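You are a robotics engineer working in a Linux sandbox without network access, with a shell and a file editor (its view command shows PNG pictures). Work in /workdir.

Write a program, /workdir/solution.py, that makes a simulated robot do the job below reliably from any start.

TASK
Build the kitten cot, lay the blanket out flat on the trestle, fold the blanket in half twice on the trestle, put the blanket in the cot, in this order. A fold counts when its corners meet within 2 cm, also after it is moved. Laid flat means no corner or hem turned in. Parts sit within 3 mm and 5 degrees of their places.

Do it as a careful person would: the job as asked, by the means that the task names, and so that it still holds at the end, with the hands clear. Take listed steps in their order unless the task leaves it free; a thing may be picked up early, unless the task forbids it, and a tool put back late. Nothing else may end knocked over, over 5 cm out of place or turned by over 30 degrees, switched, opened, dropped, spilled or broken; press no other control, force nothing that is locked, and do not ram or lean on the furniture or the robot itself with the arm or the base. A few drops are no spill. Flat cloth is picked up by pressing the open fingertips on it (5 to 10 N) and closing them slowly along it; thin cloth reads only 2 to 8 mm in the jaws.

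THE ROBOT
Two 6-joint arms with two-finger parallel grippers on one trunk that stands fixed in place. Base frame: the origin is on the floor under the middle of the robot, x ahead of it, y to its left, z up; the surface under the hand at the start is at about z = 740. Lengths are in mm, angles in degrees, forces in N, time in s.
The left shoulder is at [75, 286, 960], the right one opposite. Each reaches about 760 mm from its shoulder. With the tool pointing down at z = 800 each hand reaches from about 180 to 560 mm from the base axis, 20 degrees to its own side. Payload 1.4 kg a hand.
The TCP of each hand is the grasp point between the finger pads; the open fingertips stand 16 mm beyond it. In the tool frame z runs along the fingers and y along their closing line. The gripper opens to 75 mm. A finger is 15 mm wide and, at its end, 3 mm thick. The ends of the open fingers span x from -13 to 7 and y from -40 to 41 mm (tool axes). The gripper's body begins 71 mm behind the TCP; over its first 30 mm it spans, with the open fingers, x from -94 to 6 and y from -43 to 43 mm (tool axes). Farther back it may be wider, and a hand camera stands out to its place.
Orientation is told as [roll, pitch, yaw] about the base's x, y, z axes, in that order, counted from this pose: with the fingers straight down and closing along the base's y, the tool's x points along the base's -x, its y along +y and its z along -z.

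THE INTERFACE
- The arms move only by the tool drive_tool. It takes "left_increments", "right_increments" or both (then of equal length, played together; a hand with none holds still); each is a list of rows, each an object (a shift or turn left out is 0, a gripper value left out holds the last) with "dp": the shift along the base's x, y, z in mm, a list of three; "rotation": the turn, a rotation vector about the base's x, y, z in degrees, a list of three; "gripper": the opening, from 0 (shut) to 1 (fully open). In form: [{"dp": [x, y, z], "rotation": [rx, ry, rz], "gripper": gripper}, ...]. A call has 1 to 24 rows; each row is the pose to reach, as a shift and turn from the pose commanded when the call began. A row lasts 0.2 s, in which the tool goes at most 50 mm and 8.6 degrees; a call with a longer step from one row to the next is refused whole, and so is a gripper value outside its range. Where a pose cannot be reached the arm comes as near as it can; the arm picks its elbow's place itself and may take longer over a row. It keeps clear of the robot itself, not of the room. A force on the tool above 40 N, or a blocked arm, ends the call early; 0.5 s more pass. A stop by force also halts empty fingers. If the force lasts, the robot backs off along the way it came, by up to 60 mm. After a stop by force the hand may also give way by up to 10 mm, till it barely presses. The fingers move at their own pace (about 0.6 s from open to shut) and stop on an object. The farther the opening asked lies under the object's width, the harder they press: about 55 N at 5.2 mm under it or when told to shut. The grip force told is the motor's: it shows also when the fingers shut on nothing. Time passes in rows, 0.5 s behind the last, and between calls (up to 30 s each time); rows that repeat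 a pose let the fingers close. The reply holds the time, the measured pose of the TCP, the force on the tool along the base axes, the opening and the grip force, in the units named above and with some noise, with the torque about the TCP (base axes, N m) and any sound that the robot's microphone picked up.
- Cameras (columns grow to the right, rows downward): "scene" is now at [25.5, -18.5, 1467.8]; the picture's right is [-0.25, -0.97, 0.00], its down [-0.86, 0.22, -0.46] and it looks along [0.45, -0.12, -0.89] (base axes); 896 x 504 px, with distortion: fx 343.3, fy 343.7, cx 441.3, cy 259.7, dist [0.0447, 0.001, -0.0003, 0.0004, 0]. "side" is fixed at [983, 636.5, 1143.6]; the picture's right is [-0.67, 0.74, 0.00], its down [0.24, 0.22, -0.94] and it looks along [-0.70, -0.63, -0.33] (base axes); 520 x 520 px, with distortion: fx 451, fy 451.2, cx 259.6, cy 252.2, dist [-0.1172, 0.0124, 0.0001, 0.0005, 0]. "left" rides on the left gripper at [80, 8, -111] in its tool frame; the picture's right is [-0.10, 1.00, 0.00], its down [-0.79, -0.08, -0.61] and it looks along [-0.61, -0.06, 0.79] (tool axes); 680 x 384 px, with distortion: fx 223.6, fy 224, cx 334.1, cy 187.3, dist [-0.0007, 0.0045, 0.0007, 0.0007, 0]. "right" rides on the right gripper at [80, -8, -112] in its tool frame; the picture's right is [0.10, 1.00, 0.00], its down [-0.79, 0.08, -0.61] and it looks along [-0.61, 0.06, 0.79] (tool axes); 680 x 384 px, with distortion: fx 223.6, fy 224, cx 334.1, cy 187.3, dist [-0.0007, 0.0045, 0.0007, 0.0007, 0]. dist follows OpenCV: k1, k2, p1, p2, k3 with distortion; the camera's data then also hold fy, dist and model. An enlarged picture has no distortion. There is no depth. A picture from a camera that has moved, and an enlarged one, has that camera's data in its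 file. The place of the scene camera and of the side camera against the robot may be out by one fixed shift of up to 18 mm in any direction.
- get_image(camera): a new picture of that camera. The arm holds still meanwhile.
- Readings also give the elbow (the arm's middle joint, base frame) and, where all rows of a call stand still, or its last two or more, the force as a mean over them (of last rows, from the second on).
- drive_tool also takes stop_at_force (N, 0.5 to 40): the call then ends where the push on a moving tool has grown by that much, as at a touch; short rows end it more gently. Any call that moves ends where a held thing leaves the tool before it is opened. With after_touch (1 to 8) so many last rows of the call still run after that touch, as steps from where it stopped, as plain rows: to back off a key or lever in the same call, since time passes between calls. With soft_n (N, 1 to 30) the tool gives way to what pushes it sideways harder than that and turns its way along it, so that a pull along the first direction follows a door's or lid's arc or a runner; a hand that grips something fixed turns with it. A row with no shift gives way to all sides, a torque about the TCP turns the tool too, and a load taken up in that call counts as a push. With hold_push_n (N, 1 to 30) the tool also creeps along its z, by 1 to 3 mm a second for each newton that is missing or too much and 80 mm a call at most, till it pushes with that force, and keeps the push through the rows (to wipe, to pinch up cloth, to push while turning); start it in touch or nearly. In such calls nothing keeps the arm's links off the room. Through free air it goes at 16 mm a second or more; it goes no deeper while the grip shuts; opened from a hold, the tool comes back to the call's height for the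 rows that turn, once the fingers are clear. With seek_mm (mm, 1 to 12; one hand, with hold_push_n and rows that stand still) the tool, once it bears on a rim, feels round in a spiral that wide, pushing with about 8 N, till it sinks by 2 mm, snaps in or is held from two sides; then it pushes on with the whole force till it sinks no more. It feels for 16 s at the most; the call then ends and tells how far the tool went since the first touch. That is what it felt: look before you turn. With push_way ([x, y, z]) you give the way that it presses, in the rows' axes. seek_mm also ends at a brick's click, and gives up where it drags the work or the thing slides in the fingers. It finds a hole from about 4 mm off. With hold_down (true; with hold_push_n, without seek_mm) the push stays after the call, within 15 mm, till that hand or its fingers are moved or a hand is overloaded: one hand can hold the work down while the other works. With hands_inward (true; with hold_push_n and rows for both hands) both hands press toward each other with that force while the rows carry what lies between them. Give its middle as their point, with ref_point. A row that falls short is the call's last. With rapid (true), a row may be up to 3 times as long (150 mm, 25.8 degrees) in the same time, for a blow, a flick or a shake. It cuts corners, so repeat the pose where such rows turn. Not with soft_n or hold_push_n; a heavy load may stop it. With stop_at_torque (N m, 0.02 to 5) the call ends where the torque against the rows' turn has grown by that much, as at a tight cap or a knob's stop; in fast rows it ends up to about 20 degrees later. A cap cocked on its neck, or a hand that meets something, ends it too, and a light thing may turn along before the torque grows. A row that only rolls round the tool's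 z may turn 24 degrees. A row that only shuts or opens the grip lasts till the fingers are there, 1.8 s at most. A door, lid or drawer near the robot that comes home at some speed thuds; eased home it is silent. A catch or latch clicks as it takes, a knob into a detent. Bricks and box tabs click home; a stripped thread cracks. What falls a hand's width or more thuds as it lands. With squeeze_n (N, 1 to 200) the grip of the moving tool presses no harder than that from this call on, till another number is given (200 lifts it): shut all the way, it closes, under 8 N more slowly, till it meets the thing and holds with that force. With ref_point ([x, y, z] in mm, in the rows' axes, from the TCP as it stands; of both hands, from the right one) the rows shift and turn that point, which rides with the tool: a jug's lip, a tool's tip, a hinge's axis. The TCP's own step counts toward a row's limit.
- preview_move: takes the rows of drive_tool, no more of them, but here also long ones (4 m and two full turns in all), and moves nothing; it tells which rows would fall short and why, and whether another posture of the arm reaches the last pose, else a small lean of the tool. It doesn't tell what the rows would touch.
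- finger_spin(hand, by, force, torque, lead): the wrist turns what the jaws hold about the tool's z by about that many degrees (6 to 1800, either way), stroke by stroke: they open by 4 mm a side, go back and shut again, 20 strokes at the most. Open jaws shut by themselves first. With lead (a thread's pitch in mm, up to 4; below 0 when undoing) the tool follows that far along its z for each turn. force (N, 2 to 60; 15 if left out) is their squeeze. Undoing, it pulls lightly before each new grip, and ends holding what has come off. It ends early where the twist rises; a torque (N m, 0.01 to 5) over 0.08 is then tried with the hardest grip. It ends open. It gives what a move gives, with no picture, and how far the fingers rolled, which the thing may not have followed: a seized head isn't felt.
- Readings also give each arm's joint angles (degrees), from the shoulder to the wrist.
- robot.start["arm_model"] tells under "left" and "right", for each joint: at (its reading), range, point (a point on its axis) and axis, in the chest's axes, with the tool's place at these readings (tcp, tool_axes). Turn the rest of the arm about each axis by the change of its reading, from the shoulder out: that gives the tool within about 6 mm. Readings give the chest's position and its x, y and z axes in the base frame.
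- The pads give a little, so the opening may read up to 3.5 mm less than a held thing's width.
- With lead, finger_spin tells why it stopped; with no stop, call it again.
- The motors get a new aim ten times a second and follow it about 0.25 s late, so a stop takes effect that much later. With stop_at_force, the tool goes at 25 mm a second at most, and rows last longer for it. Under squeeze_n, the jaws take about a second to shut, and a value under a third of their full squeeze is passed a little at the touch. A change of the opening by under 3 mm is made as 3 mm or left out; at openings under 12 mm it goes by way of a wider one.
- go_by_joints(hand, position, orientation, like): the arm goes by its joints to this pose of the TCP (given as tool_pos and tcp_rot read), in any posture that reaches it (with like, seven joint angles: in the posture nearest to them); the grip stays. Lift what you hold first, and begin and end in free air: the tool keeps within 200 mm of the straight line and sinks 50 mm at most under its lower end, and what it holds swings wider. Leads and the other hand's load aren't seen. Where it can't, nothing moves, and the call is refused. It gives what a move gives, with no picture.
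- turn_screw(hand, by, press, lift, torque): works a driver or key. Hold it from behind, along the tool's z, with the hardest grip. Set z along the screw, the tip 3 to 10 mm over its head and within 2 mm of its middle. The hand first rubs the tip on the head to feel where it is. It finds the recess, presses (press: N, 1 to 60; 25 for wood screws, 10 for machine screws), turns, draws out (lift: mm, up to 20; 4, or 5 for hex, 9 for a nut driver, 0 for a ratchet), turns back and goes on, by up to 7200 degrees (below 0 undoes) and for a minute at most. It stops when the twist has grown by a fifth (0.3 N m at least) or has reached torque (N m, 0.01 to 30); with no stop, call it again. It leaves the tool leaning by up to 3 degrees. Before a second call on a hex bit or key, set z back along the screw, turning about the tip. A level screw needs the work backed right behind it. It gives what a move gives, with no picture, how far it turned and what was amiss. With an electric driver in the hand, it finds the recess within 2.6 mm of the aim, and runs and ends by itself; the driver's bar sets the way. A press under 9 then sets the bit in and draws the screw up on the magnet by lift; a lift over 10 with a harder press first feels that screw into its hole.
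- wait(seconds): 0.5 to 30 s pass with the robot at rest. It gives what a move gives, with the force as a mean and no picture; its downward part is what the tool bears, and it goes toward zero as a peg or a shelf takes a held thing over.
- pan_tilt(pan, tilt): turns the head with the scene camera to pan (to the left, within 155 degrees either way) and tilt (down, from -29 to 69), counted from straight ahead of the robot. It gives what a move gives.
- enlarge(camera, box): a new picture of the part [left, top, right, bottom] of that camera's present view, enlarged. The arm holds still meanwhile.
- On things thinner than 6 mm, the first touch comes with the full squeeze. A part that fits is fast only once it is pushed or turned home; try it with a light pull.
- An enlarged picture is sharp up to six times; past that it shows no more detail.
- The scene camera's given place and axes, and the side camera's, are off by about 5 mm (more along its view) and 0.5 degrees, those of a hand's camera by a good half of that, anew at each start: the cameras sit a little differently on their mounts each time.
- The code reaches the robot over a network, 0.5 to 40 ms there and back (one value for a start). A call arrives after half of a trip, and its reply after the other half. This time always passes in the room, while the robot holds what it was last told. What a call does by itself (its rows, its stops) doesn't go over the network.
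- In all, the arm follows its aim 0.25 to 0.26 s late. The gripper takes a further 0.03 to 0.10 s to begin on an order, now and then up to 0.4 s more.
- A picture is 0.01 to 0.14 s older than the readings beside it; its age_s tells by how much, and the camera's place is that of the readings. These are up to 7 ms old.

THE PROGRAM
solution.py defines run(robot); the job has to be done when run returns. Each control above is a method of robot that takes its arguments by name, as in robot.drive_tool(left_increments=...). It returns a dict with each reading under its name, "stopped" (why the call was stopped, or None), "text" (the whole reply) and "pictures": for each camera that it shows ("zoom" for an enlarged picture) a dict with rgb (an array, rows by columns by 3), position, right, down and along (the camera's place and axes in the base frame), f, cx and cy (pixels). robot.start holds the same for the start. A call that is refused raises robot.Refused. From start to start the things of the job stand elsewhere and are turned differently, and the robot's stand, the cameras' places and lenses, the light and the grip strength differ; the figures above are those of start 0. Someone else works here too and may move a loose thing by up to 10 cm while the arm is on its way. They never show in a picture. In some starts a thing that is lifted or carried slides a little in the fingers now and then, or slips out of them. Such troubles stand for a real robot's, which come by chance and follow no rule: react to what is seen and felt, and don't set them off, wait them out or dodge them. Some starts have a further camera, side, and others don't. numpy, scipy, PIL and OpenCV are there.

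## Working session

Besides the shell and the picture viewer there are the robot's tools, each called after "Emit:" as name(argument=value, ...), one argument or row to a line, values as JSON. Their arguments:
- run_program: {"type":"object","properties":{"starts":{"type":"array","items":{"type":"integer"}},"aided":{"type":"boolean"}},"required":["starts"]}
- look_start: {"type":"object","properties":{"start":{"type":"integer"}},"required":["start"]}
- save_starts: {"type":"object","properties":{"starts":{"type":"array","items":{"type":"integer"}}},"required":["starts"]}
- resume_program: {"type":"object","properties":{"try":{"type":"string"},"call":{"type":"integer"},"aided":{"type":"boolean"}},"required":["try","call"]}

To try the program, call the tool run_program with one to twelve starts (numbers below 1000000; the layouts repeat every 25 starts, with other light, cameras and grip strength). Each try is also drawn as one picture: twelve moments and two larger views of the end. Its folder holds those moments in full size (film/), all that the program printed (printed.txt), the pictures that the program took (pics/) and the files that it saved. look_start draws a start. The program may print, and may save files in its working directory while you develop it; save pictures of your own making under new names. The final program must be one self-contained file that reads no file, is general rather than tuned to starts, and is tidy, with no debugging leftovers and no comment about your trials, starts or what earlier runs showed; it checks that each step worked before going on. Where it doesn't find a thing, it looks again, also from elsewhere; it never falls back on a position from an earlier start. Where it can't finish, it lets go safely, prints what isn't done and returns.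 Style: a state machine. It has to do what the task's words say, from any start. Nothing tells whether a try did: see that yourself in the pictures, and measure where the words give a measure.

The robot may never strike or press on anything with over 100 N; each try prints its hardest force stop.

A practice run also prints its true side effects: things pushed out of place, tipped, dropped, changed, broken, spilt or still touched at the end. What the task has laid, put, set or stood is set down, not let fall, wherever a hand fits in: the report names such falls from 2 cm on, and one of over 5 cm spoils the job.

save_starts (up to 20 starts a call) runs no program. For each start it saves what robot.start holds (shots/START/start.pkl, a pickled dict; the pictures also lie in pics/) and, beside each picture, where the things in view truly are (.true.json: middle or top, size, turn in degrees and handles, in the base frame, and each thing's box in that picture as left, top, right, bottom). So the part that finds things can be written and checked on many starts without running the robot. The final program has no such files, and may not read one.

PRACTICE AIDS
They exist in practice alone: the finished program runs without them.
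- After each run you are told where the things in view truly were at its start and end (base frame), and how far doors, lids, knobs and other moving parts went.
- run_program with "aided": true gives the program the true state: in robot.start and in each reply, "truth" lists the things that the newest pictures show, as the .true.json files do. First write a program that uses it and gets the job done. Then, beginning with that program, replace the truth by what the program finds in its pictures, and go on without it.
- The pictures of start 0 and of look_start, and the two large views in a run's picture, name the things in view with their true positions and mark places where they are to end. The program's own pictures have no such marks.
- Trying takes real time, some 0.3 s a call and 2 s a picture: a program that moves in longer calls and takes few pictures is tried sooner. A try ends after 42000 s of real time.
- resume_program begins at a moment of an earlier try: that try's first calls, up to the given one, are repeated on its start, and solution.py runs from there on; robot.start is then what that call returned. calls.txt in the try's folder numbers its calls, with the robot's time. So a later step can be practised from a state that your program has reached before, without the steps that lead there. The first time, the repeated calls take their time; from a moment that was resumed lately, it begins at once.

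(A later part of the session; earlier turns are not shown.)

```bash
cd /workdir && cat src/j_job.py
```

```text
# ---------------------------------------------------------------- the job

class State(enum.Enum):
    """The steps of the job in their order, each with the number of times that it may be begun."""

    SURVEY = "find the things", 3
    FETCH_BOARD = "take the boards from the rack", 10
    PASS_BOARD = "pass the boards from hand to hand", 16
    INSERT_BOARD = "slide the boards into the cot's posts", 10
    CHECK_BOARD = "check that the boards are seated", 10
    MAKE_ROOM = "make room for the blanket", 14
    SPREAD = "lay the blanket out flat", 40
    FOLD_ONCE = "fold the blanket in half", 24
    FOLD_TWICE = "fold the blanket in half again", 20
    DRAW_COT_NEAR = "draw the cot up to the blanket", 16
    TUCK_IN = "put the blanket in the cot", 10
    CHECK_BED = "check that the blanket lies folded in the cot", 14
    TIDY_UP = "slide the cot and the rack back", 4
    INSPECT = "check how the blanket lies", 150
    WITHDRAW = "take the hands clear", 3
    DONE = "", 0

    def __init__(self, task, attempts):
        self.task, self.attempts = task, attempts


FOLDED = 205, 265
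# How a step needs the blanket to lie: its size, and how far the sides and the corners may be from that.
NEEDS = {State.FOLD_ONCE: ((392, 515), 14, 13), State.FOLD_TWICE: ((200, 525), 30, 30),
         State.DRAW_COT_NEAR: (FOLDED, 40, 35), State.TUCK_IN: (FOLDED, 40, 35)}


class Job:
    """The state machine: each state has a method that does its step, checks it and names the next state."""

    def __init__(self, robot):
        self.rig = Rig(robot)
        self.scene = Scene(self.rig)
        self.builder, self.cloth = Builder(self.rig, self.scene), Cloth(self.rig, self.scene)
        self.spreader, self.folder = Spreader(self.cloth), Folder(self.cloth)
        self.begun, self.setbacks = dict.fromkeys(State, 0), dict.fromkeys(State, 0)
        self.homes = self.outline = self.due = None
        self.roomy = self.folded = False

    def run(self, state=State.SURVEY):
        while self.begun[state] < state.attempts:
            self.begun[state] += 1
            trace("STATE", state.name, job=(self, state))
            try:
                following = getattr(self, state.name.lower())()
                self.setbacks[state], state = 0, following
            except Exception as trouble:
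                print("Could not %s: %s." % (state.task, trouble))
                trace("", why(trouble), quiet=True)
                self.setbacks[state] += 1
                state = self.recover(state)
        if state is not State.DONE:
            self.give_up(state)

    def recover(self, state):
        """Gets the hands into a safe state after a setback, and names the state to go on from."""
        if state in (State.FETCH_BOARD, State.PASS_BOARD, State.INSERT_BOARD):
            self.builder.back_off()
            return State.PASS_BOARD if self.builder.holder else State.CHECK_BOARD if self.builder.placed else State.FETCH_BOARD
        if state in (State.MAKE_ROOM, State.DRAW_COT_NEAR, State.TIDY_UP):
            self.builder.back_off()
        if state in (State.SPREAD, State.FOLD_ONCE, State.FOLD_TWICE, State.TUCK_IN):
            self.cloth.put_down()
            return State.INSPECT
        return state

    def give_up(self, state):
            if self.builder.holder:
                self.builder.put_back(self.board())
            self.scene.rest(which=2)
        steps = list(State)
        print("Not done: %s." % "; ".join(step.task for step in steps[steps.index(state):-1]))

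    def board(self):
        return next(name for name in BOARDS if name not in self.scene.seated)

    def survey(self):
        self.scene.survey()
        self.homes = {name: getattr(self.scene, name) for name in ("cot", "rack", "leaflet")}
        return State.FETCH_BOARD

    def fetch_board(self):
        scene, name = self.scene, self.board()
        if self.setbacks[State.FETCH_BOARD] or name not in scene.boards:
            scene.rest(which=2)
            scene.find_cot()
            self.rig.look()
            scene.seek_rack([other for other in BOARDS if other not in scene.seated])
        self.builder.bring_within_reach(name)
        self.builder.fetch(name)
        return State.PASS_BOARD

    def pass_board(self):
        if self.builder.can_insert(self.board()):
            return State.INSERT_BOARD
        self.builder.pass_on(self.board())
        return State.PASS_BOARD

    def insert_board(self):
        self.builder.insert(self.board())
        return State.CHECK_BOARD

    def check_board(self):
        self.builder.check_seat(self.board())
        return State.FETCH_BOARD if len(self.scene.seated) < len(BOARDS) else State.MAKE_ROOM

    def make_room(self):
        """Slides the rack, the leaflet and the cot aside as far as the flat blanket needs it."""
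        scene, cloth, leaflet = self.scene, self.cloth, self.homes["leaflet"]
        aside = shift(-100 * scene.table[:3, 1]) @ self.homes["cot"]
        scene.find_cot()
        if scene.heap and scene.room(scene.heap[0][:3, 3], rack=None, leaflet=None) < 0:
            scene.heap = None
        cloth.choose_spot(cot=aside, rack=None, leaflet=None if leaflet is None else nudge(leaflet, scene.table)[1])
        spot = Boxes([(cloth.spot, np.r_[HEM - 500 * EZ, HEM + 500 * EZ])])

        def crowded(cot):
            return max(min(45, spot.distance(apply(aside, COT_RIM)).min()) - spot.distance(apply(cot, COT_RIM)).min(), 0)

        if spot.distance(apply(scene.rack, RACK)).min() < 70 and self.setbacks[State.MAKE_ROOM] < 2:
            scene.find_empty_rack()
            places = np.concatenate([frame(turn(EZ, yaw) @ scene.rack[:3, :3], scene.places(15, 40)) for yaw in range(-30, 31, 15)])
            points = apply(places, RACK)
            costs = (np.maximum(120 - spot.distance(points).min(1), 0) + astray(places, scene.rack, RACK) / 4
                     + 1e3 * ~(scene.on_table(points, 10) & (scene.room(points, rack=None) > 40) & (points[..., 0] > 230)).all(1))
            self.builder.slide_rack(places[np.argsort(costs)[:200]])
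        if leaflet is not None and spot.distance(apply(leaflet, FOOT_LINE)).min() < 40 and astray(scene.leaflet, leaflet, FOOT_LINE) < 10:
            self.builder.nudge_leaflet()
        for allowed in (8, 12, 20):
            if crowded(scene.cot) > allowed and self.setbacks[State.MAKE_ROOM] < 3:
                self.builder.drag_cot(lambda cot: crowded(cot) / 5 + astray(cot, self.homes["cot"]) / 60, 4000, 160)
        cloth.choose_spot()
        self.roomy, self.due = True, State.FOLD_ONCE
        return State.INSPECT

    def inspect(self):
        """Goes on to the step that is due if the blanket lies as that step needs it, or else lays it out anew."""
        self.outline, state = self.cloth.look(), self.due
        if state in NEEDS and self.setbacks[state] < 2 + (state is State.TUCK_IN) and self.scene.room(self.outline.points.mean(0)) > 60:
            size, *allowed = NEEDS[state]
            if np.less(misfit(self.outline, self.cloth.way(), size), allowed).all():
                return state
        self.setbacks.update(dict.fromkeys(NEEDS, 0))
        return State.SPREAD if self.roomy else State.MAKE_ROOM

    def shape(self):
        return self.outline, rectangle(self.outline, self.cloth.way())

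    def spread(self):
        afresh, self.folded, self.due = self.folded or self.setbacks[State.SPREAD] % 3 == 2, False, State.FOLD_ONCE
        self.spreader.spread(self.outline, afresh)
        return State.INSPECT

    def fold_once(self):
        self.folder.fold_once(*self.shape())
        self.folded, self.due = True, State.FOLD_TWICE
        return State.INSPECT

    def fold_twice(self):
        self.folder.fold_twice(*self.shape())
        self.due = State.DRAW_COT_NEAR
        return State.INSPECT

    def draw_cot_near(self):
        """Slides the folded blanket to where its corners can be scooped up, and the cot to where both hands reach into it."""
        scene, transfer, self.roomy = self.scene, Transfer(*self.shape()), False
        if norm(transfer.slide()) > 15 and scene.room(self.outline.points + transfer.slide()).min() > 10:
            self.folder.draw_near(transfer)
            return State.INSPECT
        scene.find_cot()
        places = np.concatenate([frame(turn(EZ, yaw) @ self.homes["cot"][:3, :3], scene.places(10, 150)) for yaw in range(-14, 8, 7)])
        places = places[np.abs(transfer.corner[1] - places[:, 1, 3] - 250) < 45]
        places = places[self.builder.free_for_cot(places, 30)]
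        self.builder.steer_cot(min(places, key=lambda cot: transfer.strain(cot) + astray(cot, scene.cot) / 100), 22)
        self.due = State.TUCK_IN
        return State.INSPECT

    def tuck_in(self):
        self.builder.spared = self.folder.tuck_in(Transfer(*self.shape()))
        return State.CHECK_BED

    def check_bed(self):
        """Checks that the blanket lies within the rails and is about as large as it was on the trestle."""
        outline = self.cloth.look(apply(self.scene.cot, COT_RIM))
        self.scene.find_cot()
        rim = apply(inverse(self.scene.cot), outline.picture.raised(outline.points, TABLE_Z + COT_FLOOR + 20))
        trace("bed", rim.min(0), rim.max(0), enclosed(rim) / np.prod(FOLDED))
        if (np.abs(rim[:, :2]) < (150, 175)).all() and 0.75 < enclosed(rim) / np.prod(FOLDED) < 1.1:
            return State.TIDY_UP
        return State.INSPECT

    def tidy_up(self):
        scene, homes = self.scene, self.homes
        scene.heap = None
        scene.find_cot()
        self.builder.steer_cot(homes["cot"], 25)
        for allowed in (20, 30):
            if astray(scene.rack, homes["rack"], RACK) > allowed:
                scene.find_empty_rack()
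                self.builder.slide_rack([homes["rack"]])
        return State.WITHDRAW

    def withdraw(self):
        self.scene.rest(which=2)
        return State.DONE


def run(robot):
    Job(robot).run()
```

```bash
cd /workdir && cat src/d_rig.py && grep -n "def see_board" -A42 src/e_survey.py && grep -n "def fit_shape" -A62 src/b_shapes.py
```

```text
# ---------------------------------------------------------------- the robot


class Trouble(Exception):
    """A step did not work out."""


class Stopped(Trouble):
    """The robot ended a move early."""


class Short(Stopped):
    """An arm did not get all the way."""


class Unseen(Trouble):
    """A thing was not found in the pictures."""


class Calibration:
    """How an arm's readings differ from where it is: a shift, and a zero and a gain for each joint."""

    SPREAD = np.r_[12, 12, 6, 0.5, 0.5, 0.5, 3, 3, 3, np.full(6, 0.008)]
    MIDDLE = np.array([0, 30, 90, 40, 0, 0])

    def __init__(self, hand, values=np.zeros(15)):
        self.hand, self.values = hand, values

    def _error(self, joints):
        return self.values[3:9] + self.values[9:] * (joints - self.MIDDLE)

    def joints(self, told):
        joints = solve_arm(self.hand, shift(self.values[:3]) @ told)[0]
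        return joints + self._error(joints)

    def told(self, joints):
        return shift(-self.values[:3]) @ tool_pose(self.hand, joints - self._error(joints))


class Rig:
    """Moves the arms to absolute poses and takes pictures, both corrected by what it has measured."""

    ROW_MM, ROW_DEGREES, ROWS = 46.0, 7.8, 24
    STIFFNESS = np.array([80.0, 80.0, 80.0, 10.0, 10.0, 10.0]) * 1000

    def __init__(self, robot):
        self.robot = robot
        self.reading = robot.start
        self.calibration = {hand: Calibration(hand) for hand in HANDS}
        self.bias = unbiased(HANDS)
        self.command = {hand: self.told(hand) for hand in HANDS}
        self.sent, self.goal, self.queue = dict(self.command), dict(self.command), []
        self.opening = {hand: self.gap(hand) for hand in HANDS}
        self.load = {hand: () for hand in HANDS}
        self.gains, self.correction = np.ones(3), np.eye(4)
        self.view = Picture(robot.start["pictures"]["scene"])
        self.hand_views = {hand: Picture(robot.start["pictures"][hand], correction=inverse(self.told(hand)))
                           for hand in HANDS}

    def told(self, hand):
        rotation = Rotation.from_euler("xyz", self.reading[hand + "_tcp_rot"], True).as_matrix()
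        return frame(rotation @ DOWN, self.reading[hand + "_tool_pos"])

    def solve(self, hand, poses):
        joints, slack = solve_arm(hand, poses)
        return joints, np.minimum(slack, solve_arm(hand, self.calibration[hand].told(joints))[1])

    def joints(self, hand):
        return self.calibration[hand].joints(self.told(hand))

    def pose(self, hand):
        return tool_pose(hand, self.joints(hand))

    def gap(self, hand):
        return self.reading[hand + "_finger_gap"]

    def posture(self, hand):
        return solve_arm(hand, self.goal[hand])[0]

    def balls(self, hand):
        return arm_balls(hand, self.posture(hand), self.opening[hand], self.load[hand])

    def lean(self, hand, force):
        """The added bias with which the soft joints push with a force at the fingertips."""
        tips = tip(tool_pose(hand, self.posture(hand) + np.r_[np.zeros((1, 6)), 0.1 * np.eye(6)]))
        return np.degrees((tips[1:] - tips[0]) / np.radians(0.1) @ force / self.STIFFNESS)

    def play(self, paths, grips=None, pace=1.0, bias=None, rows=1, more=False, **options):
        """Plays joint paths of equal length together, easing in and out.

        grips gives a hand's opening, or its openings spread over the move; bias the joint angles
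        by which the command is to lie past the path's end. With more, the move goes out with the next one.
        """
        bias = {hand: (bias or {}).get(hand, self.bias[hand]) for hand in paths}
        motor, effort = {}, 1e-6
        for hand, path in paths.items():
            aims = solve_arm(hand, self.calibration[hand].told(path))[0]
            first = solve_arm(hand, self.command[hand])[0] - aims[0]
            motor[hand] = np.clip(aims + np.linspace(first, bias[hand], len(path)), *MOTOR_RANGE[hand].T)
            poses = tool_pose(hand, motor[hand])
            turns = Rotation.from_matrix(poses[1:, :3, :3] @ poses[:-1, :3, :3].swapaxes(1, 2)).magnitude()
            effort = np.maximum.reduce([effort + 0 * turns, np.degrees(turns) / self.ROW_DEGREES,
                                        norm(np.diff(poses[:, :3, 3], axis=0)) / self.ROW_MM / pace,
                                        np.abs(np.diff(motor[hand], axis=0)).max(1) / 12.0])
        spent = np.r_[0, np.cumsum(effort)]
        rows = max(rows, int(np.ceil(spent[-1] + min(2.0, 1.5 * np.sqrt(spent[-1])))))
        speeds = np.minimum(np.minimum(np.arange(1, rows + 1), np.arange(rows, 0, -1)), 3)
        while spent[-1] * speeds.max() / speeds.sum() > 1:
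            speeds = np.insert(speeds, len(speeds) // 2, speeds.max())
        marks = spent[-1] * np.cumsum(speeds) / speeds.sum()
        rows = [{} for _ in marks]
        for hand, path in paths.items():
            track = tool_pose(hand, np.stack([np.interp(marks, spent, q) for q in motor[hand].T], 1))
            grip = np.ravel((grips or {}).get(hand, self.opening[hand]))
            openings = np.interp(np.linspace(0, 1, len(marks) + 1)[1:], np.linspace(0, 1, len(grip)), grip)
            for row, pose, opening in zip(rows, track, openings):
                row[hand] = pose, opening
            self.command[hand], self.opening[hand] = rows[-1][hand]
            self.goal[hand], self.bias[hand] = tool_pose(hand, path[-1]), bias[hand]
        self.queue += rows
        while self.queue and not more:
            self._send(options)

    def _send(self, options):
        rows, self.queue = self.queue[:self.ROWS], self.queue[self.ROWS:]
        hands = [hand for hand in HANDS if any(hand in row for row in rows)]
        increments = {}
        for hand in hands:
            start, step = self.sent[hand], {"dp": [0, 0, 0]}
            for row in rows:
                if hand in row:
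                    pose, opening = row[hand]
                    step = {"dp": (pose[:3, 3] - start[:3, 3]).round(3).tolist(),
                            "rotation": turn_vector(pose[:3, :3] @ start[:3, :3].T).round(3).tolist(),
                            "gripper": float(np.clip(opening / 75.0, 0, 1))}
                    self.sent[hand] = pose
                increments.setdefault(hand + "_increments", []).append(step)
        try:
            self.reading = self.robot.drive_tool(**increments, **options)
            stop = self.reading["stopped"]
        except self.robot.Refused as refusal:
            stop = "a move was refused: %s" % refusal
        if stop or "out of reach" in self.reading["text"]:
            self.queue = []
            for hand in HANDS:
                self.stand(hand)
            raise Stopped(stop) if stop else Short("a pose was out of reach")

    def stand(self, hand):
        """Commands a hand to where it is, so that its command is known again after a stop."""
        pose, reading = self.told(hand), self.reading
        with contextlib.suppress(self.robot.Refused):
            self.reading = self.robot.go_by_joints(hand=hand, position=reading[hand + "_tool_pos"],
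                                                   orientation=reading[hand + "_tcp_rot"], like=reading[hand + "_joint angles"])
        trace("stand", hand, self.reading is not reading, apart(pose, self.told(hand)))
        self.sent[hand] = self.command[hand] = pose
        self.goal[hand], self.bias[hand] = tool_pose(hand, self.calibration[hand].joints(pose)), np.zeros(6)
        self.opening[hand] = self.gap(hand) * (self.reading[hand + "_grasp_force"] < 10)

    def move(self, goals, grips=None, **options):
        """Moves hands in straight lines, each to a pose or through equally many poses."""
        self.play({hand: solve_arm(hand, dense([self.goal[hand], *np.reshape(goal, (-1, 4, 4))]))[0]
                   for hand, goal in goals.items()}, grips, **options)

    def stay(self, hands, grips=None, **options):
        self.move({hand: self.goal[hand] for hand in hands}, grips, **options)

    def sag(self, hands, share=1.0):
        """The bias that takes out what leaves the hands off their goals."""
        return {hand: np.clip(self.bias[hand] + share * (self.posture(hand) - self.joints(hand)),
                              -MOST_BIAS, MOST_BIAS) for hand in hands}

    def settle(self, hands, tolerance=2.0, rounds=3):
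        probes = np.array([(0, 0, 16), (60, 0, 0), (0, 60, 0)])
        for _ in range(rounds):
            off = [hand for hand in hands
                   if norm(apply(self.goal[hand], probes) - apply(self.pose(hand), probes)).max() > tolerance]
            if off:
                self.stay(off, bias=self.sag(off))

    def detours(self, hand, start, end):
        """Pairs of postures to pass on the way: the straight way first, then ever wider ones."""
        rng, thirds, ends = np.random.default_rng(0), np.linspace(start, end, 4)[1:3], tool_pose(hand, np.array([start, end]))
        yield thirds
        for attempt in range(1, 300):
            lift = np.array([0, -1, -0.3, 0, 0, 0]) * min(attempt, 4) * 6
            stray = (rng.normal(size=6) + 0.5 * rng.normal(size=(2, 6))) * min(max(attempt - 4, 0) ** 0.7 * 2, 40)
            stops = np.clip(thirds + lift + stray, *(MOTOR_RANGE[hand] + (6, -6)).T)
            yield stops
            aside = shift(rng.normal((0, 0, 40), min(30 + 2 * attempt, 110), (2, 3)))
            joints, slack = self.solve(hand, aside @ ends @ shift(-50 * EZ))
            yield np.where(slack[:, None] > 5, joints, stops)

    def route(self, hand, end, boxes, opening, margin):
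        """A clear joint path to a posture; None if there is none."""
        start, other = self.posture(hand), self.balls(OTHER[hand])

        def room(path):
            balls = arm_balls(hand, path, opening, self.load[hand])
            return np.minimum(clearance(balls, boxes), between(balls, other) - 14)

        shares = np.linspace(0, 1, 49)
        ends = np.minimum(room(np.array([start, end])) - 2, margin)
        needed = np.interp(shares, [0, 0.25, 0.75, 1], [ends[0], margin, margin, ends[1]])
        if between(arm_balls(hand, end, opening), other) < -15:
            return None
        for stops in self.detours(hand, start, end):
            path = np.stack([np.interp(shares, np.linspace(0, 1, 4), q) for q in np.r_[[start], stops, [end]].T], 1)
            wrists = arm_points(hand, path)[0][:, 3] - ARM_BASE[hand]
            ahead = wrists[:, 0] * np.cos(np.radians(path[:, 0])) + wrists[:, 1] * np.sin(np.radians(path[:, 0]))
            if ahead.min() > min(80, ahead[0] - 1, ahead[-1] - 1) and (room(path) >= needed).all():
                return path
        return None if margin < 15 else self.route(hand, end, boxes, opening, margin / 2)

    def travel(self, goals, boxes, grips=None, **options):
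        """Takes hands through free air to poses, together where their ways are clear of each other."""
        openings = {**self.opening, **(grips or {})}
        paths = {hand: self.route(hand, solve_arm(hand, pose)[0], boxes, openings[hand], 26) for hand, pose in goals.items()}
        paths = {hand: path for hand, path in paths.items() if path is not None}
        if not paths:
            raise Trouble("no clear way for the arm")
        if len(paths) == 2:
            gaps = between(*(arm_balls(hand, paths[hand], 75, self.load[hand]) for hand in HANDS))
            if gaps.min() < min(35, gaps[0] - 2, gaps[-1] - 2):
                paths.popitem()
        self.play(paths, grips, bias=unbiased(hand for hand in paths if not len(self.load[hand])), **options)
        if len(paths) < len(goals):
            self.travel({hand: pose for hand, pose in goals.items() if hand not in paths}, boxes, grips, **options)

    def look(self):
        self.view = Picture(self.robot.get_image(camera="scene")["pictures"]["scene"], self.gains, self.correction)
        return self.view

    def close_up(self, points, margin=4, camera="scene"):
        view, gains, correction = self.view, self.gains, self.correction
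        if camera in HANDS:
            view, gains, correction = self.hand_views[camera], 1.0, self.pose(camera) @ inverse(self.told(camera))
            points = apply(inverse(self.pose(camera)), points)
        pixels = view.pixels(points)
        low = np.clip(pixels.min(0) - margin, 0, view.size - 20)
        high = np.clip(pixels.max(0) + margin, low + 20, view.size)
        reply = self.robot.enlarge(camera=camera, box=[int(v) for v in np.r_[low, high]])
        return Picture(reply["pictures"]["zoom"], gains, correction)


def unbiased(hands):
    return {hand: np.zeros(6) for hand in hands}


def dense(poses, steps=8):
    """Tool poses between the given ones, with the fingertips going in straight lines."""
    ends = np.asarray(poses) @ shift(TIP)
    between_them = [blend(a, b, (i + 1) / steps) for a, b in zip(ends, ends[1:]) for i in range(steps)]
    return np.array([ends[0]] + between_them) @ shift(-TIP)
196:    def see_board(self, name, guess, loose, lookout=None):
197-        """The pose of a board near a guess, or None; a second view may come from the lookout hand."""
198-        picture = self.close_up([name], apply(guess, np.concatenate(BOARDS[name])))
199-        picture.hidden |= fill(picture, [apply(pose, solid) for pose, solid in ((self.rack, RACK), (self.leaflet, LEAFLET[0]))
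200-                                         if pose is not None])
201-        views = [(picture, colourless(picture), BOARDS[name])] + (self.view_from(lookout, name, guess) if lookout else [])
202-        sides = [apply(self.cot, part) for part in COT_BOXES[1:]]
203-        for picture, _, _ in views:
204-            picture.hidden |= fill(picture, [side for side in sides if apply(inverse(guess), side)[:, 2].max() > 0
205-                                             and guess[2, 3] < TABLE_Z + POST_TOP + 25])
206-        pose, support = fit_shape(views, guess, (24, 6), loose, swelling=1.0)
207-        trace("board", name, support, (inverse(guess) @ pose)[:3, 3], turn_vector((inverse(guess) @ pose)[:3, :3]), board=name, pose=inverse(self.cot) @ pose, show=(picture, BOARDS[name], pose))
208-        return pose if support > (0.7 if len(views) > 1 else 0.55) else None
209-
210-    def balance_colours(self):
211-        """Scales the colours so that the robot's own grey beam has none."""
212-        view = self.rig.view
213-        pixels = view.pixels(block(np.linspace(60, 135, 12), np.linspace(-200, 200, 40), [900]))
214-        colour = np.median(sample(cv2.blur(view.rgb, (5, 5)), pixels[view.shows(pixels, 3)]), 0)
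215-        if np.isfinite(colour).all():
216-            self.rig.gains = self.rig.gains * np.clip(colour[1] / colour, 0.8, 1.25)
217-
218-    def find_table(self, view):
219-        top = largest(opened(colour_masks(view)["green"], 5), 0.06)
220-        if top.sum() < 0.04 * top.size:
221-            return False
222-        rim = np.concatenate(cv2.findContours(top.view(np.uint8), cv2.RETR_EXTERNAL, cv2.CHAIN_APPROX_NONE)[0])
223-        centre, size, angle = cv2.minAreaRect(view.on_level(rim[:, 0], TABLE_Z)[:, :2].astype(np.float32))
224-        angle += 90 * (size[0] > size[1])
225-        angle += 180 * (toward(angle)[:2] @ centre < 0)
226-        self.table, self.table_size = frame(turn(EZ, angle), at_height(centre, TABLE_Z)), np.sort(size)
227-        return True
228-
229-    def face_table(self):
230-        """Turns the head to the trestle, where it then stays."""
231-        rig = self.rig
232-        for pan in (None, 0, 50, -50):
233-            if pan is not None:
234-                rig.reading = rig.robot.pan_tilt(pan=pan, tilt=55)
235-            if self.find_table(rig.look()):
236-                ahead = unit(at_height(self.table[:3, 3], 0)) + self.table[:3, 0]
237-                rig.reading = rig.robot.pan_tilt(pan=float(heading(ahead)) - 4, tilt=55)
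238-                if self.find_table(rig.look()):
146:def fit_shape(views, pose, reaches, loose, covers=(), swelling=0.01):
147-    """Refines a shape's pose on its outline in views of (picture, image, parts).
148-
149-    reaches (mm) say how far off it may be in each round, loose its spread in degrees and mm (own axes),
150-    swelling by how many pixels blur may widen it. Gives the pose and the share of the outline that lies on an edge.
151-    """
152-    centre = np.concatenate(views[0][2]).mean(0)
153-    spread = np.concatenate([np.broadcast_to(s, 3) for s in loose] + [np.full(len(views), swelling)])
154-
155-    def moved(change):
156-        return pose @ frame(turn(change[:3]), centre + change[3:6]) @ shift(-centre)
157-
158-    change, support = np.zeros(len(spread)), 0.0
159-    for stage, share in enumerate((0.5, 0.35, 0.2, 0.1, 0.05, 0.0)):
160-        matches = []
161-        for index, (picture, image, parts) in enumerate(views):
162-            points, pixels, normals = outline(picture, parts, moved(change), covers)
163-            if len(points) < 10:
164-                continue
165-            span = reaches[0] * picture.focal[0] / norm(apply(pose, centre) - picture.eye)
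166-            if stage == 0:
167-                pixels = pixels + best_offset(image, pixels, normals, span)
168-            offsets, strength = nearest_edges(image, pixels, normals, 2.0 + share * span)
169-            weights = np.clip((strength - 0.1) / 0.3, 0, 1) * picture.shows(pixels, 3)
170-            matches.append((index, picture, points, pixels + offsets[:, None] * normals, normals, weights))
171-        if not matches:
172-            return pose, 0.0
173-
174-        def misses(trial):
175-            placed = moved(trial)
176-            return np.concatenate([((picture.pixels(apply(placed, points)) - goals) * normals).sum(1) + trial[6 + index]
177-                                   for index, picture, points, goals, normals, _ in matches])
178-
179-        weights = np.concatenate([match[-1] for match in matches])
180-        for softness in (8.0, 4.0, 2.0, 1.0, 1.0) if stage else (100.0, 16.0, 8.0, 4.0, 2.0):
181-            miss = misses(change)
182-            slopes = np.stack([(misses(change + 0.01 * step) - miss) / 0.01 for step in np.eye(len(change))], 1)
183-            weighted = slopes.T * (0.2 * weights / (1 + (miss / softness) ** 2))
184-            change -= np.linalg.solve(weighted @ slopes + np.diag(spread ** -2.0),
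185-                                      weighted @ miss + change / spread ** 2)
186-        support = np.mean((weights > 0.3) & (np.abs(misses(change)) < 1.5))
187-    if reaches[1:]:
188-        return fit_shape(views, moved(change), reaches[1:], loose, covers, swelling)
189-    return moved(change), support
190-
191-
192-def fill(picture, solids, scale=1.0):
193-    """The pixels that convex solids take up."""
194-    mask = np.zeros((picture.size[::-1] * scale).astype(int), np.uint8)
195-    for solid in solids:
196-        cv2.fillConvexPoly(mask, (hull_of(picture, solid)[1] * scale * 8).astype(np.int32), 1, shift=3)
197-    return mask.view(bool)
198-
199-
200-def search_shape(picture, parts, evidence, places, yaws):
201-    """The standing pose in which a shape covers the most evidence, and the mean evidence there."""
202-    rng = np.random.default_rng(0)
203-    sizes = np.array([np.prod(np.sort(np.ptp(part, axis=0))[1:]) for part in parts])
204-    inner = np.array([rng.dirichlet(np.full(len(parts[i]), 0.15)) @ parts[i]
205-                      for i in rng.choice(len(parts), 50, p=sizes / sizes.sum())])
206-    soft = cv2.GaussianBlur(evidence, (0, 0), 1.5)
207-    scores = np.array([sample(soft, picture.pixels(places[:, None] + inner @ turn(EZ, yaw).T)).mean(1)
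208-                       for yaw in yaws])
```

```bash
cd /workdir && cat dev/eval_views.py | head -60; cat solution.py
```

```text
import sys; sys.path.insert(0,'/workdir/dev')
from lib import *
from multiprocessing import Pool
cv2.setNumThreads(1)
D=pickle.load(open('/tmp/views.pkl','rb'))
def prep(e,mask=False):
    s,k,name,V,guess,grip,cot,t,tilt=e; ps=[pic({**p,'rgb':cv2.imdecode(p['rgb'],1),'hidden':p['hidden'].copy()}) for p,_ in V]
    if mask and len(ps)>1: ps[1].hidden|=fill(ps[1],[apply(cot,block((-136,136),np.sign(SEATS[name][1,3])*188+np.array([-2,2]),(26.5,29.5)))])
    return [(ps[0],colourless(ps[0]),BOARDS[name])]+([(ps[1],l,parts) for l in [looks(ps[1])] for parts in (V[1][1],BOARDS[name])] if len(ps)>1 else [])
LOOSE=((0.5, 6, 0.5), (10, 1.5, 10))
def one(e):
    s,k,name,V,guess,grip,cot,t,tilt=e; mid=(0,0,75 if name[0]=='h' else 35); res=[]
    views=prep(e); err=lambda p:apply(inverse(cot)@p,mid)-t
    p,su=fit_shape(views,guess,(24,6),LOOSE,swelling=1.); res.append((su,*err(p)))
    if su<0.86:
        views=prep(e,True)
        for a in (0,-8,8):
            p,su=fit_shape(views,guess@frame(turn(EY,a),grip[:3,3])@shift(-grip[:3,3]),(14,6),LOOSE,swelling=1.); res.append((su,*err(p)))
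    return s,k,name[0],np.array(res)
if __name__=='__main__':
    np.set_printoptions(precision=2)
    for s,k,n,r in Pool(2).map(one,D):
        if len(r)>1 or abs(r[0,1:]).max()>4.5: print(s,k,n,*[f'{x[0]:.2f}{x[1:].round().astype(int).tolist()}' for x in r])
import sys; sys.path.insert(0,'/workdir/dev')
from lib import *
@guard
def run(robot):
    VERBOSE[0]=False; CAP[0]=900
    tidy=Job.tidy_up
    Job.tidy_up=lambda j:State.INSPECT if SPY[0].t<700 else tidy(j)
    whole(robot); log('END')
```

```bash
cd /workdir && grep -n "def view_from" -A26 src/e_survey.py && grep -n "def between" -A8 src/*.py && grep -n "see_board" src/*.py && grep -n "MOST_BIAS =" src/*.py; grep -n "^def sub\|^def cut" -A8 dev/lib.py
```

```text
184:    def view_from(self, hand, name, pose):
185-        """Views of a board over the cot by a hand's camera, whose place is taken from the cot."""
186-        solids = [apply(pose, part) for part in BOARDS[name]]
187-        picture = self.close_up([name], np.concatenate([apply(self.cot, COT_RIM), *solids]), hand)
188-        seen, support = fit_shape([(picture, wooden(picture), COT)], self.cot, (25, 8), (1, 6), solids, 1.0)
189-        trace("view", support, (inverse(self.cot) @ seen)[:3, 3], turn_vector((inverse(self.cot) @ seen)[:3, :3]))
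190-        if support < 0.5:
191-            return []
192-        picture.pose = self.cot @ inverse(seen) @ picture.pose
193-        face = [part[part[:, 1] * apply(inverse(pose), picture.eye)[1] > 0] for part in BOARDS[name]]
194-        return [(picture, looks(picture), parts) for parts in (face, BOARDS[name])]
195-
196-    def see_board(self, name, guess, loose, lookout=None):
197-        """The pose of a board near a guess, or None; a second view may come from the lookout hand."""
198-        picture = self.close_up([name], apply(guess, np.concatenate(BOARDS[name])))
199-        picture.hidden |= fill(picture, [apply(pose, solid) for pose, solid in ((self.rack, RACK), (self.leaflet, LEAFLET[0]))
200-                                         if pose is not None])
201-        views = [(picture, colourless(picture), BOARDS[name])] + (self.view_from(lookout, name, guess) if lookout else [])
202-        sides = [apply(self.cot, part) for part in COT_BOXES[1:]]
203-        for picture, _, _ in views:
204-            picture.hidden |= fill(picture, [side for side in sides if apply(inverse(guess), side)[:, 2].max() > 0
205-                                             and guess[2, 3] < TABLE_Z + POST_TOP + 25])
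206-        pose, support = fit_shape(views, guess, (24, 6), loose, swelling=1.0)
207-        trace("board", name, support, (inverse(guess) @ pose)[:3, 3], turn_vector((inverse(guess) @ pose)[:3, :3]), board=name, pose=inverse(self.cot) @ pose, show=(picture, BOARDS[name], pose))
208-        return pose if support > (0.7 if len(views) > 1 else 0.55) else None
209-
210-    def balance_colours(self):
src/c_room.py:57:def between(first, second):
src/c_room.py-58-    """The least distance between two sets of balls."""
src/c_room.py-59-    distances = norm(first[0][..., :, None, :] - second[0][..., None, :, :])
src/c_room.py-60-    return (distances - first[1][:, None] - second[1]).min((-1, -2))
src/c_room.py-61-
src/c_room.py-62-
src/c_room.py-63-def sight(eye, points, balls):
src/c_room.py-64-    """For each point, by how much the line of sight to it passes the balls."""
src/c_room.py-65-    rays, centres = unit(points - eye), balls[0] - eye
src/e_survey.py:196:    def see_board(self, name, guess, loose, lookout=None):
src/g_build.py:302:        pose = self.scene.see_board(name, guess, ((0.5, 6, 0.5), (10, 1.5, 10)), lookout)
src/g_build.py:324:        seen = scene.see_board(name, place, ((1, 0.3, 3), (10, 10, 1)))
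src/g_build.py:455:        pose = scene.see_board(name, seat, ((0.5, 5, 0.3), (2, 0.7, 10)))
src/a_base.py:96:MOST_BIAS = np.array([3.0, 4.0, 4.0, 9.0, 9.0, 12.0])
174:def sub(f,a,b):
175-    f='/workdir/src/'+[x for x in os.listdir('/workdir/src') if x.startswith(f)][0]; s=open(f).read(); assert s.count(a)==1,(f,s.count(a),a); open(f,'w').write(s.replace(a,b))
176-def prepared(robot):
177-    """dev: survey, cached per start number"""
178-    g=Rig(robot); sc=Scene(g); f=f'/workdir/dev/cache/{start_no()}.pkl'
179-    if os.path.exists(f):
180-        d=pickle.load(open(f,'rb')); sc.__dict__.update(d['scene']); g.gains,g.correction=d['gains'],d['correction']
181-        for h in HANDS: g.calibration[h]=Calibration(h,d['cal'][h]); g.goal[h]=g.pose(h)
182-        sc.body=Boxes((shift(np.mean(list(d['cal'].values()),0)[:3]),p) for p in BODY)
--
188:def cut(f,a,b,new):
189-    f='/workdir/src/'+[x for x in os.listdir('/workdir/src') if x.startswith(f)][0]; s=open(f).read(); i=s.index(a); j=s.index(b,i) if b else len(s); open(f,'w').write(s[:i]+new+s[j:])
190-
191-class Replay:
192-    """feeds a recorded try back to the program"""
193-    class Refused(Exception): pass
194-    def __init__(s,d,start):
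195-        s.C=calls(d); s.files=sorted(f for f in glob.glob(d+'/pics/*.png') if not os.path.basename(f).startswith('000')); s.n=0; s.T={}
196-        s.files.sort(key=lambda f:int(os.path.basename(f).split('_')[0]))
```

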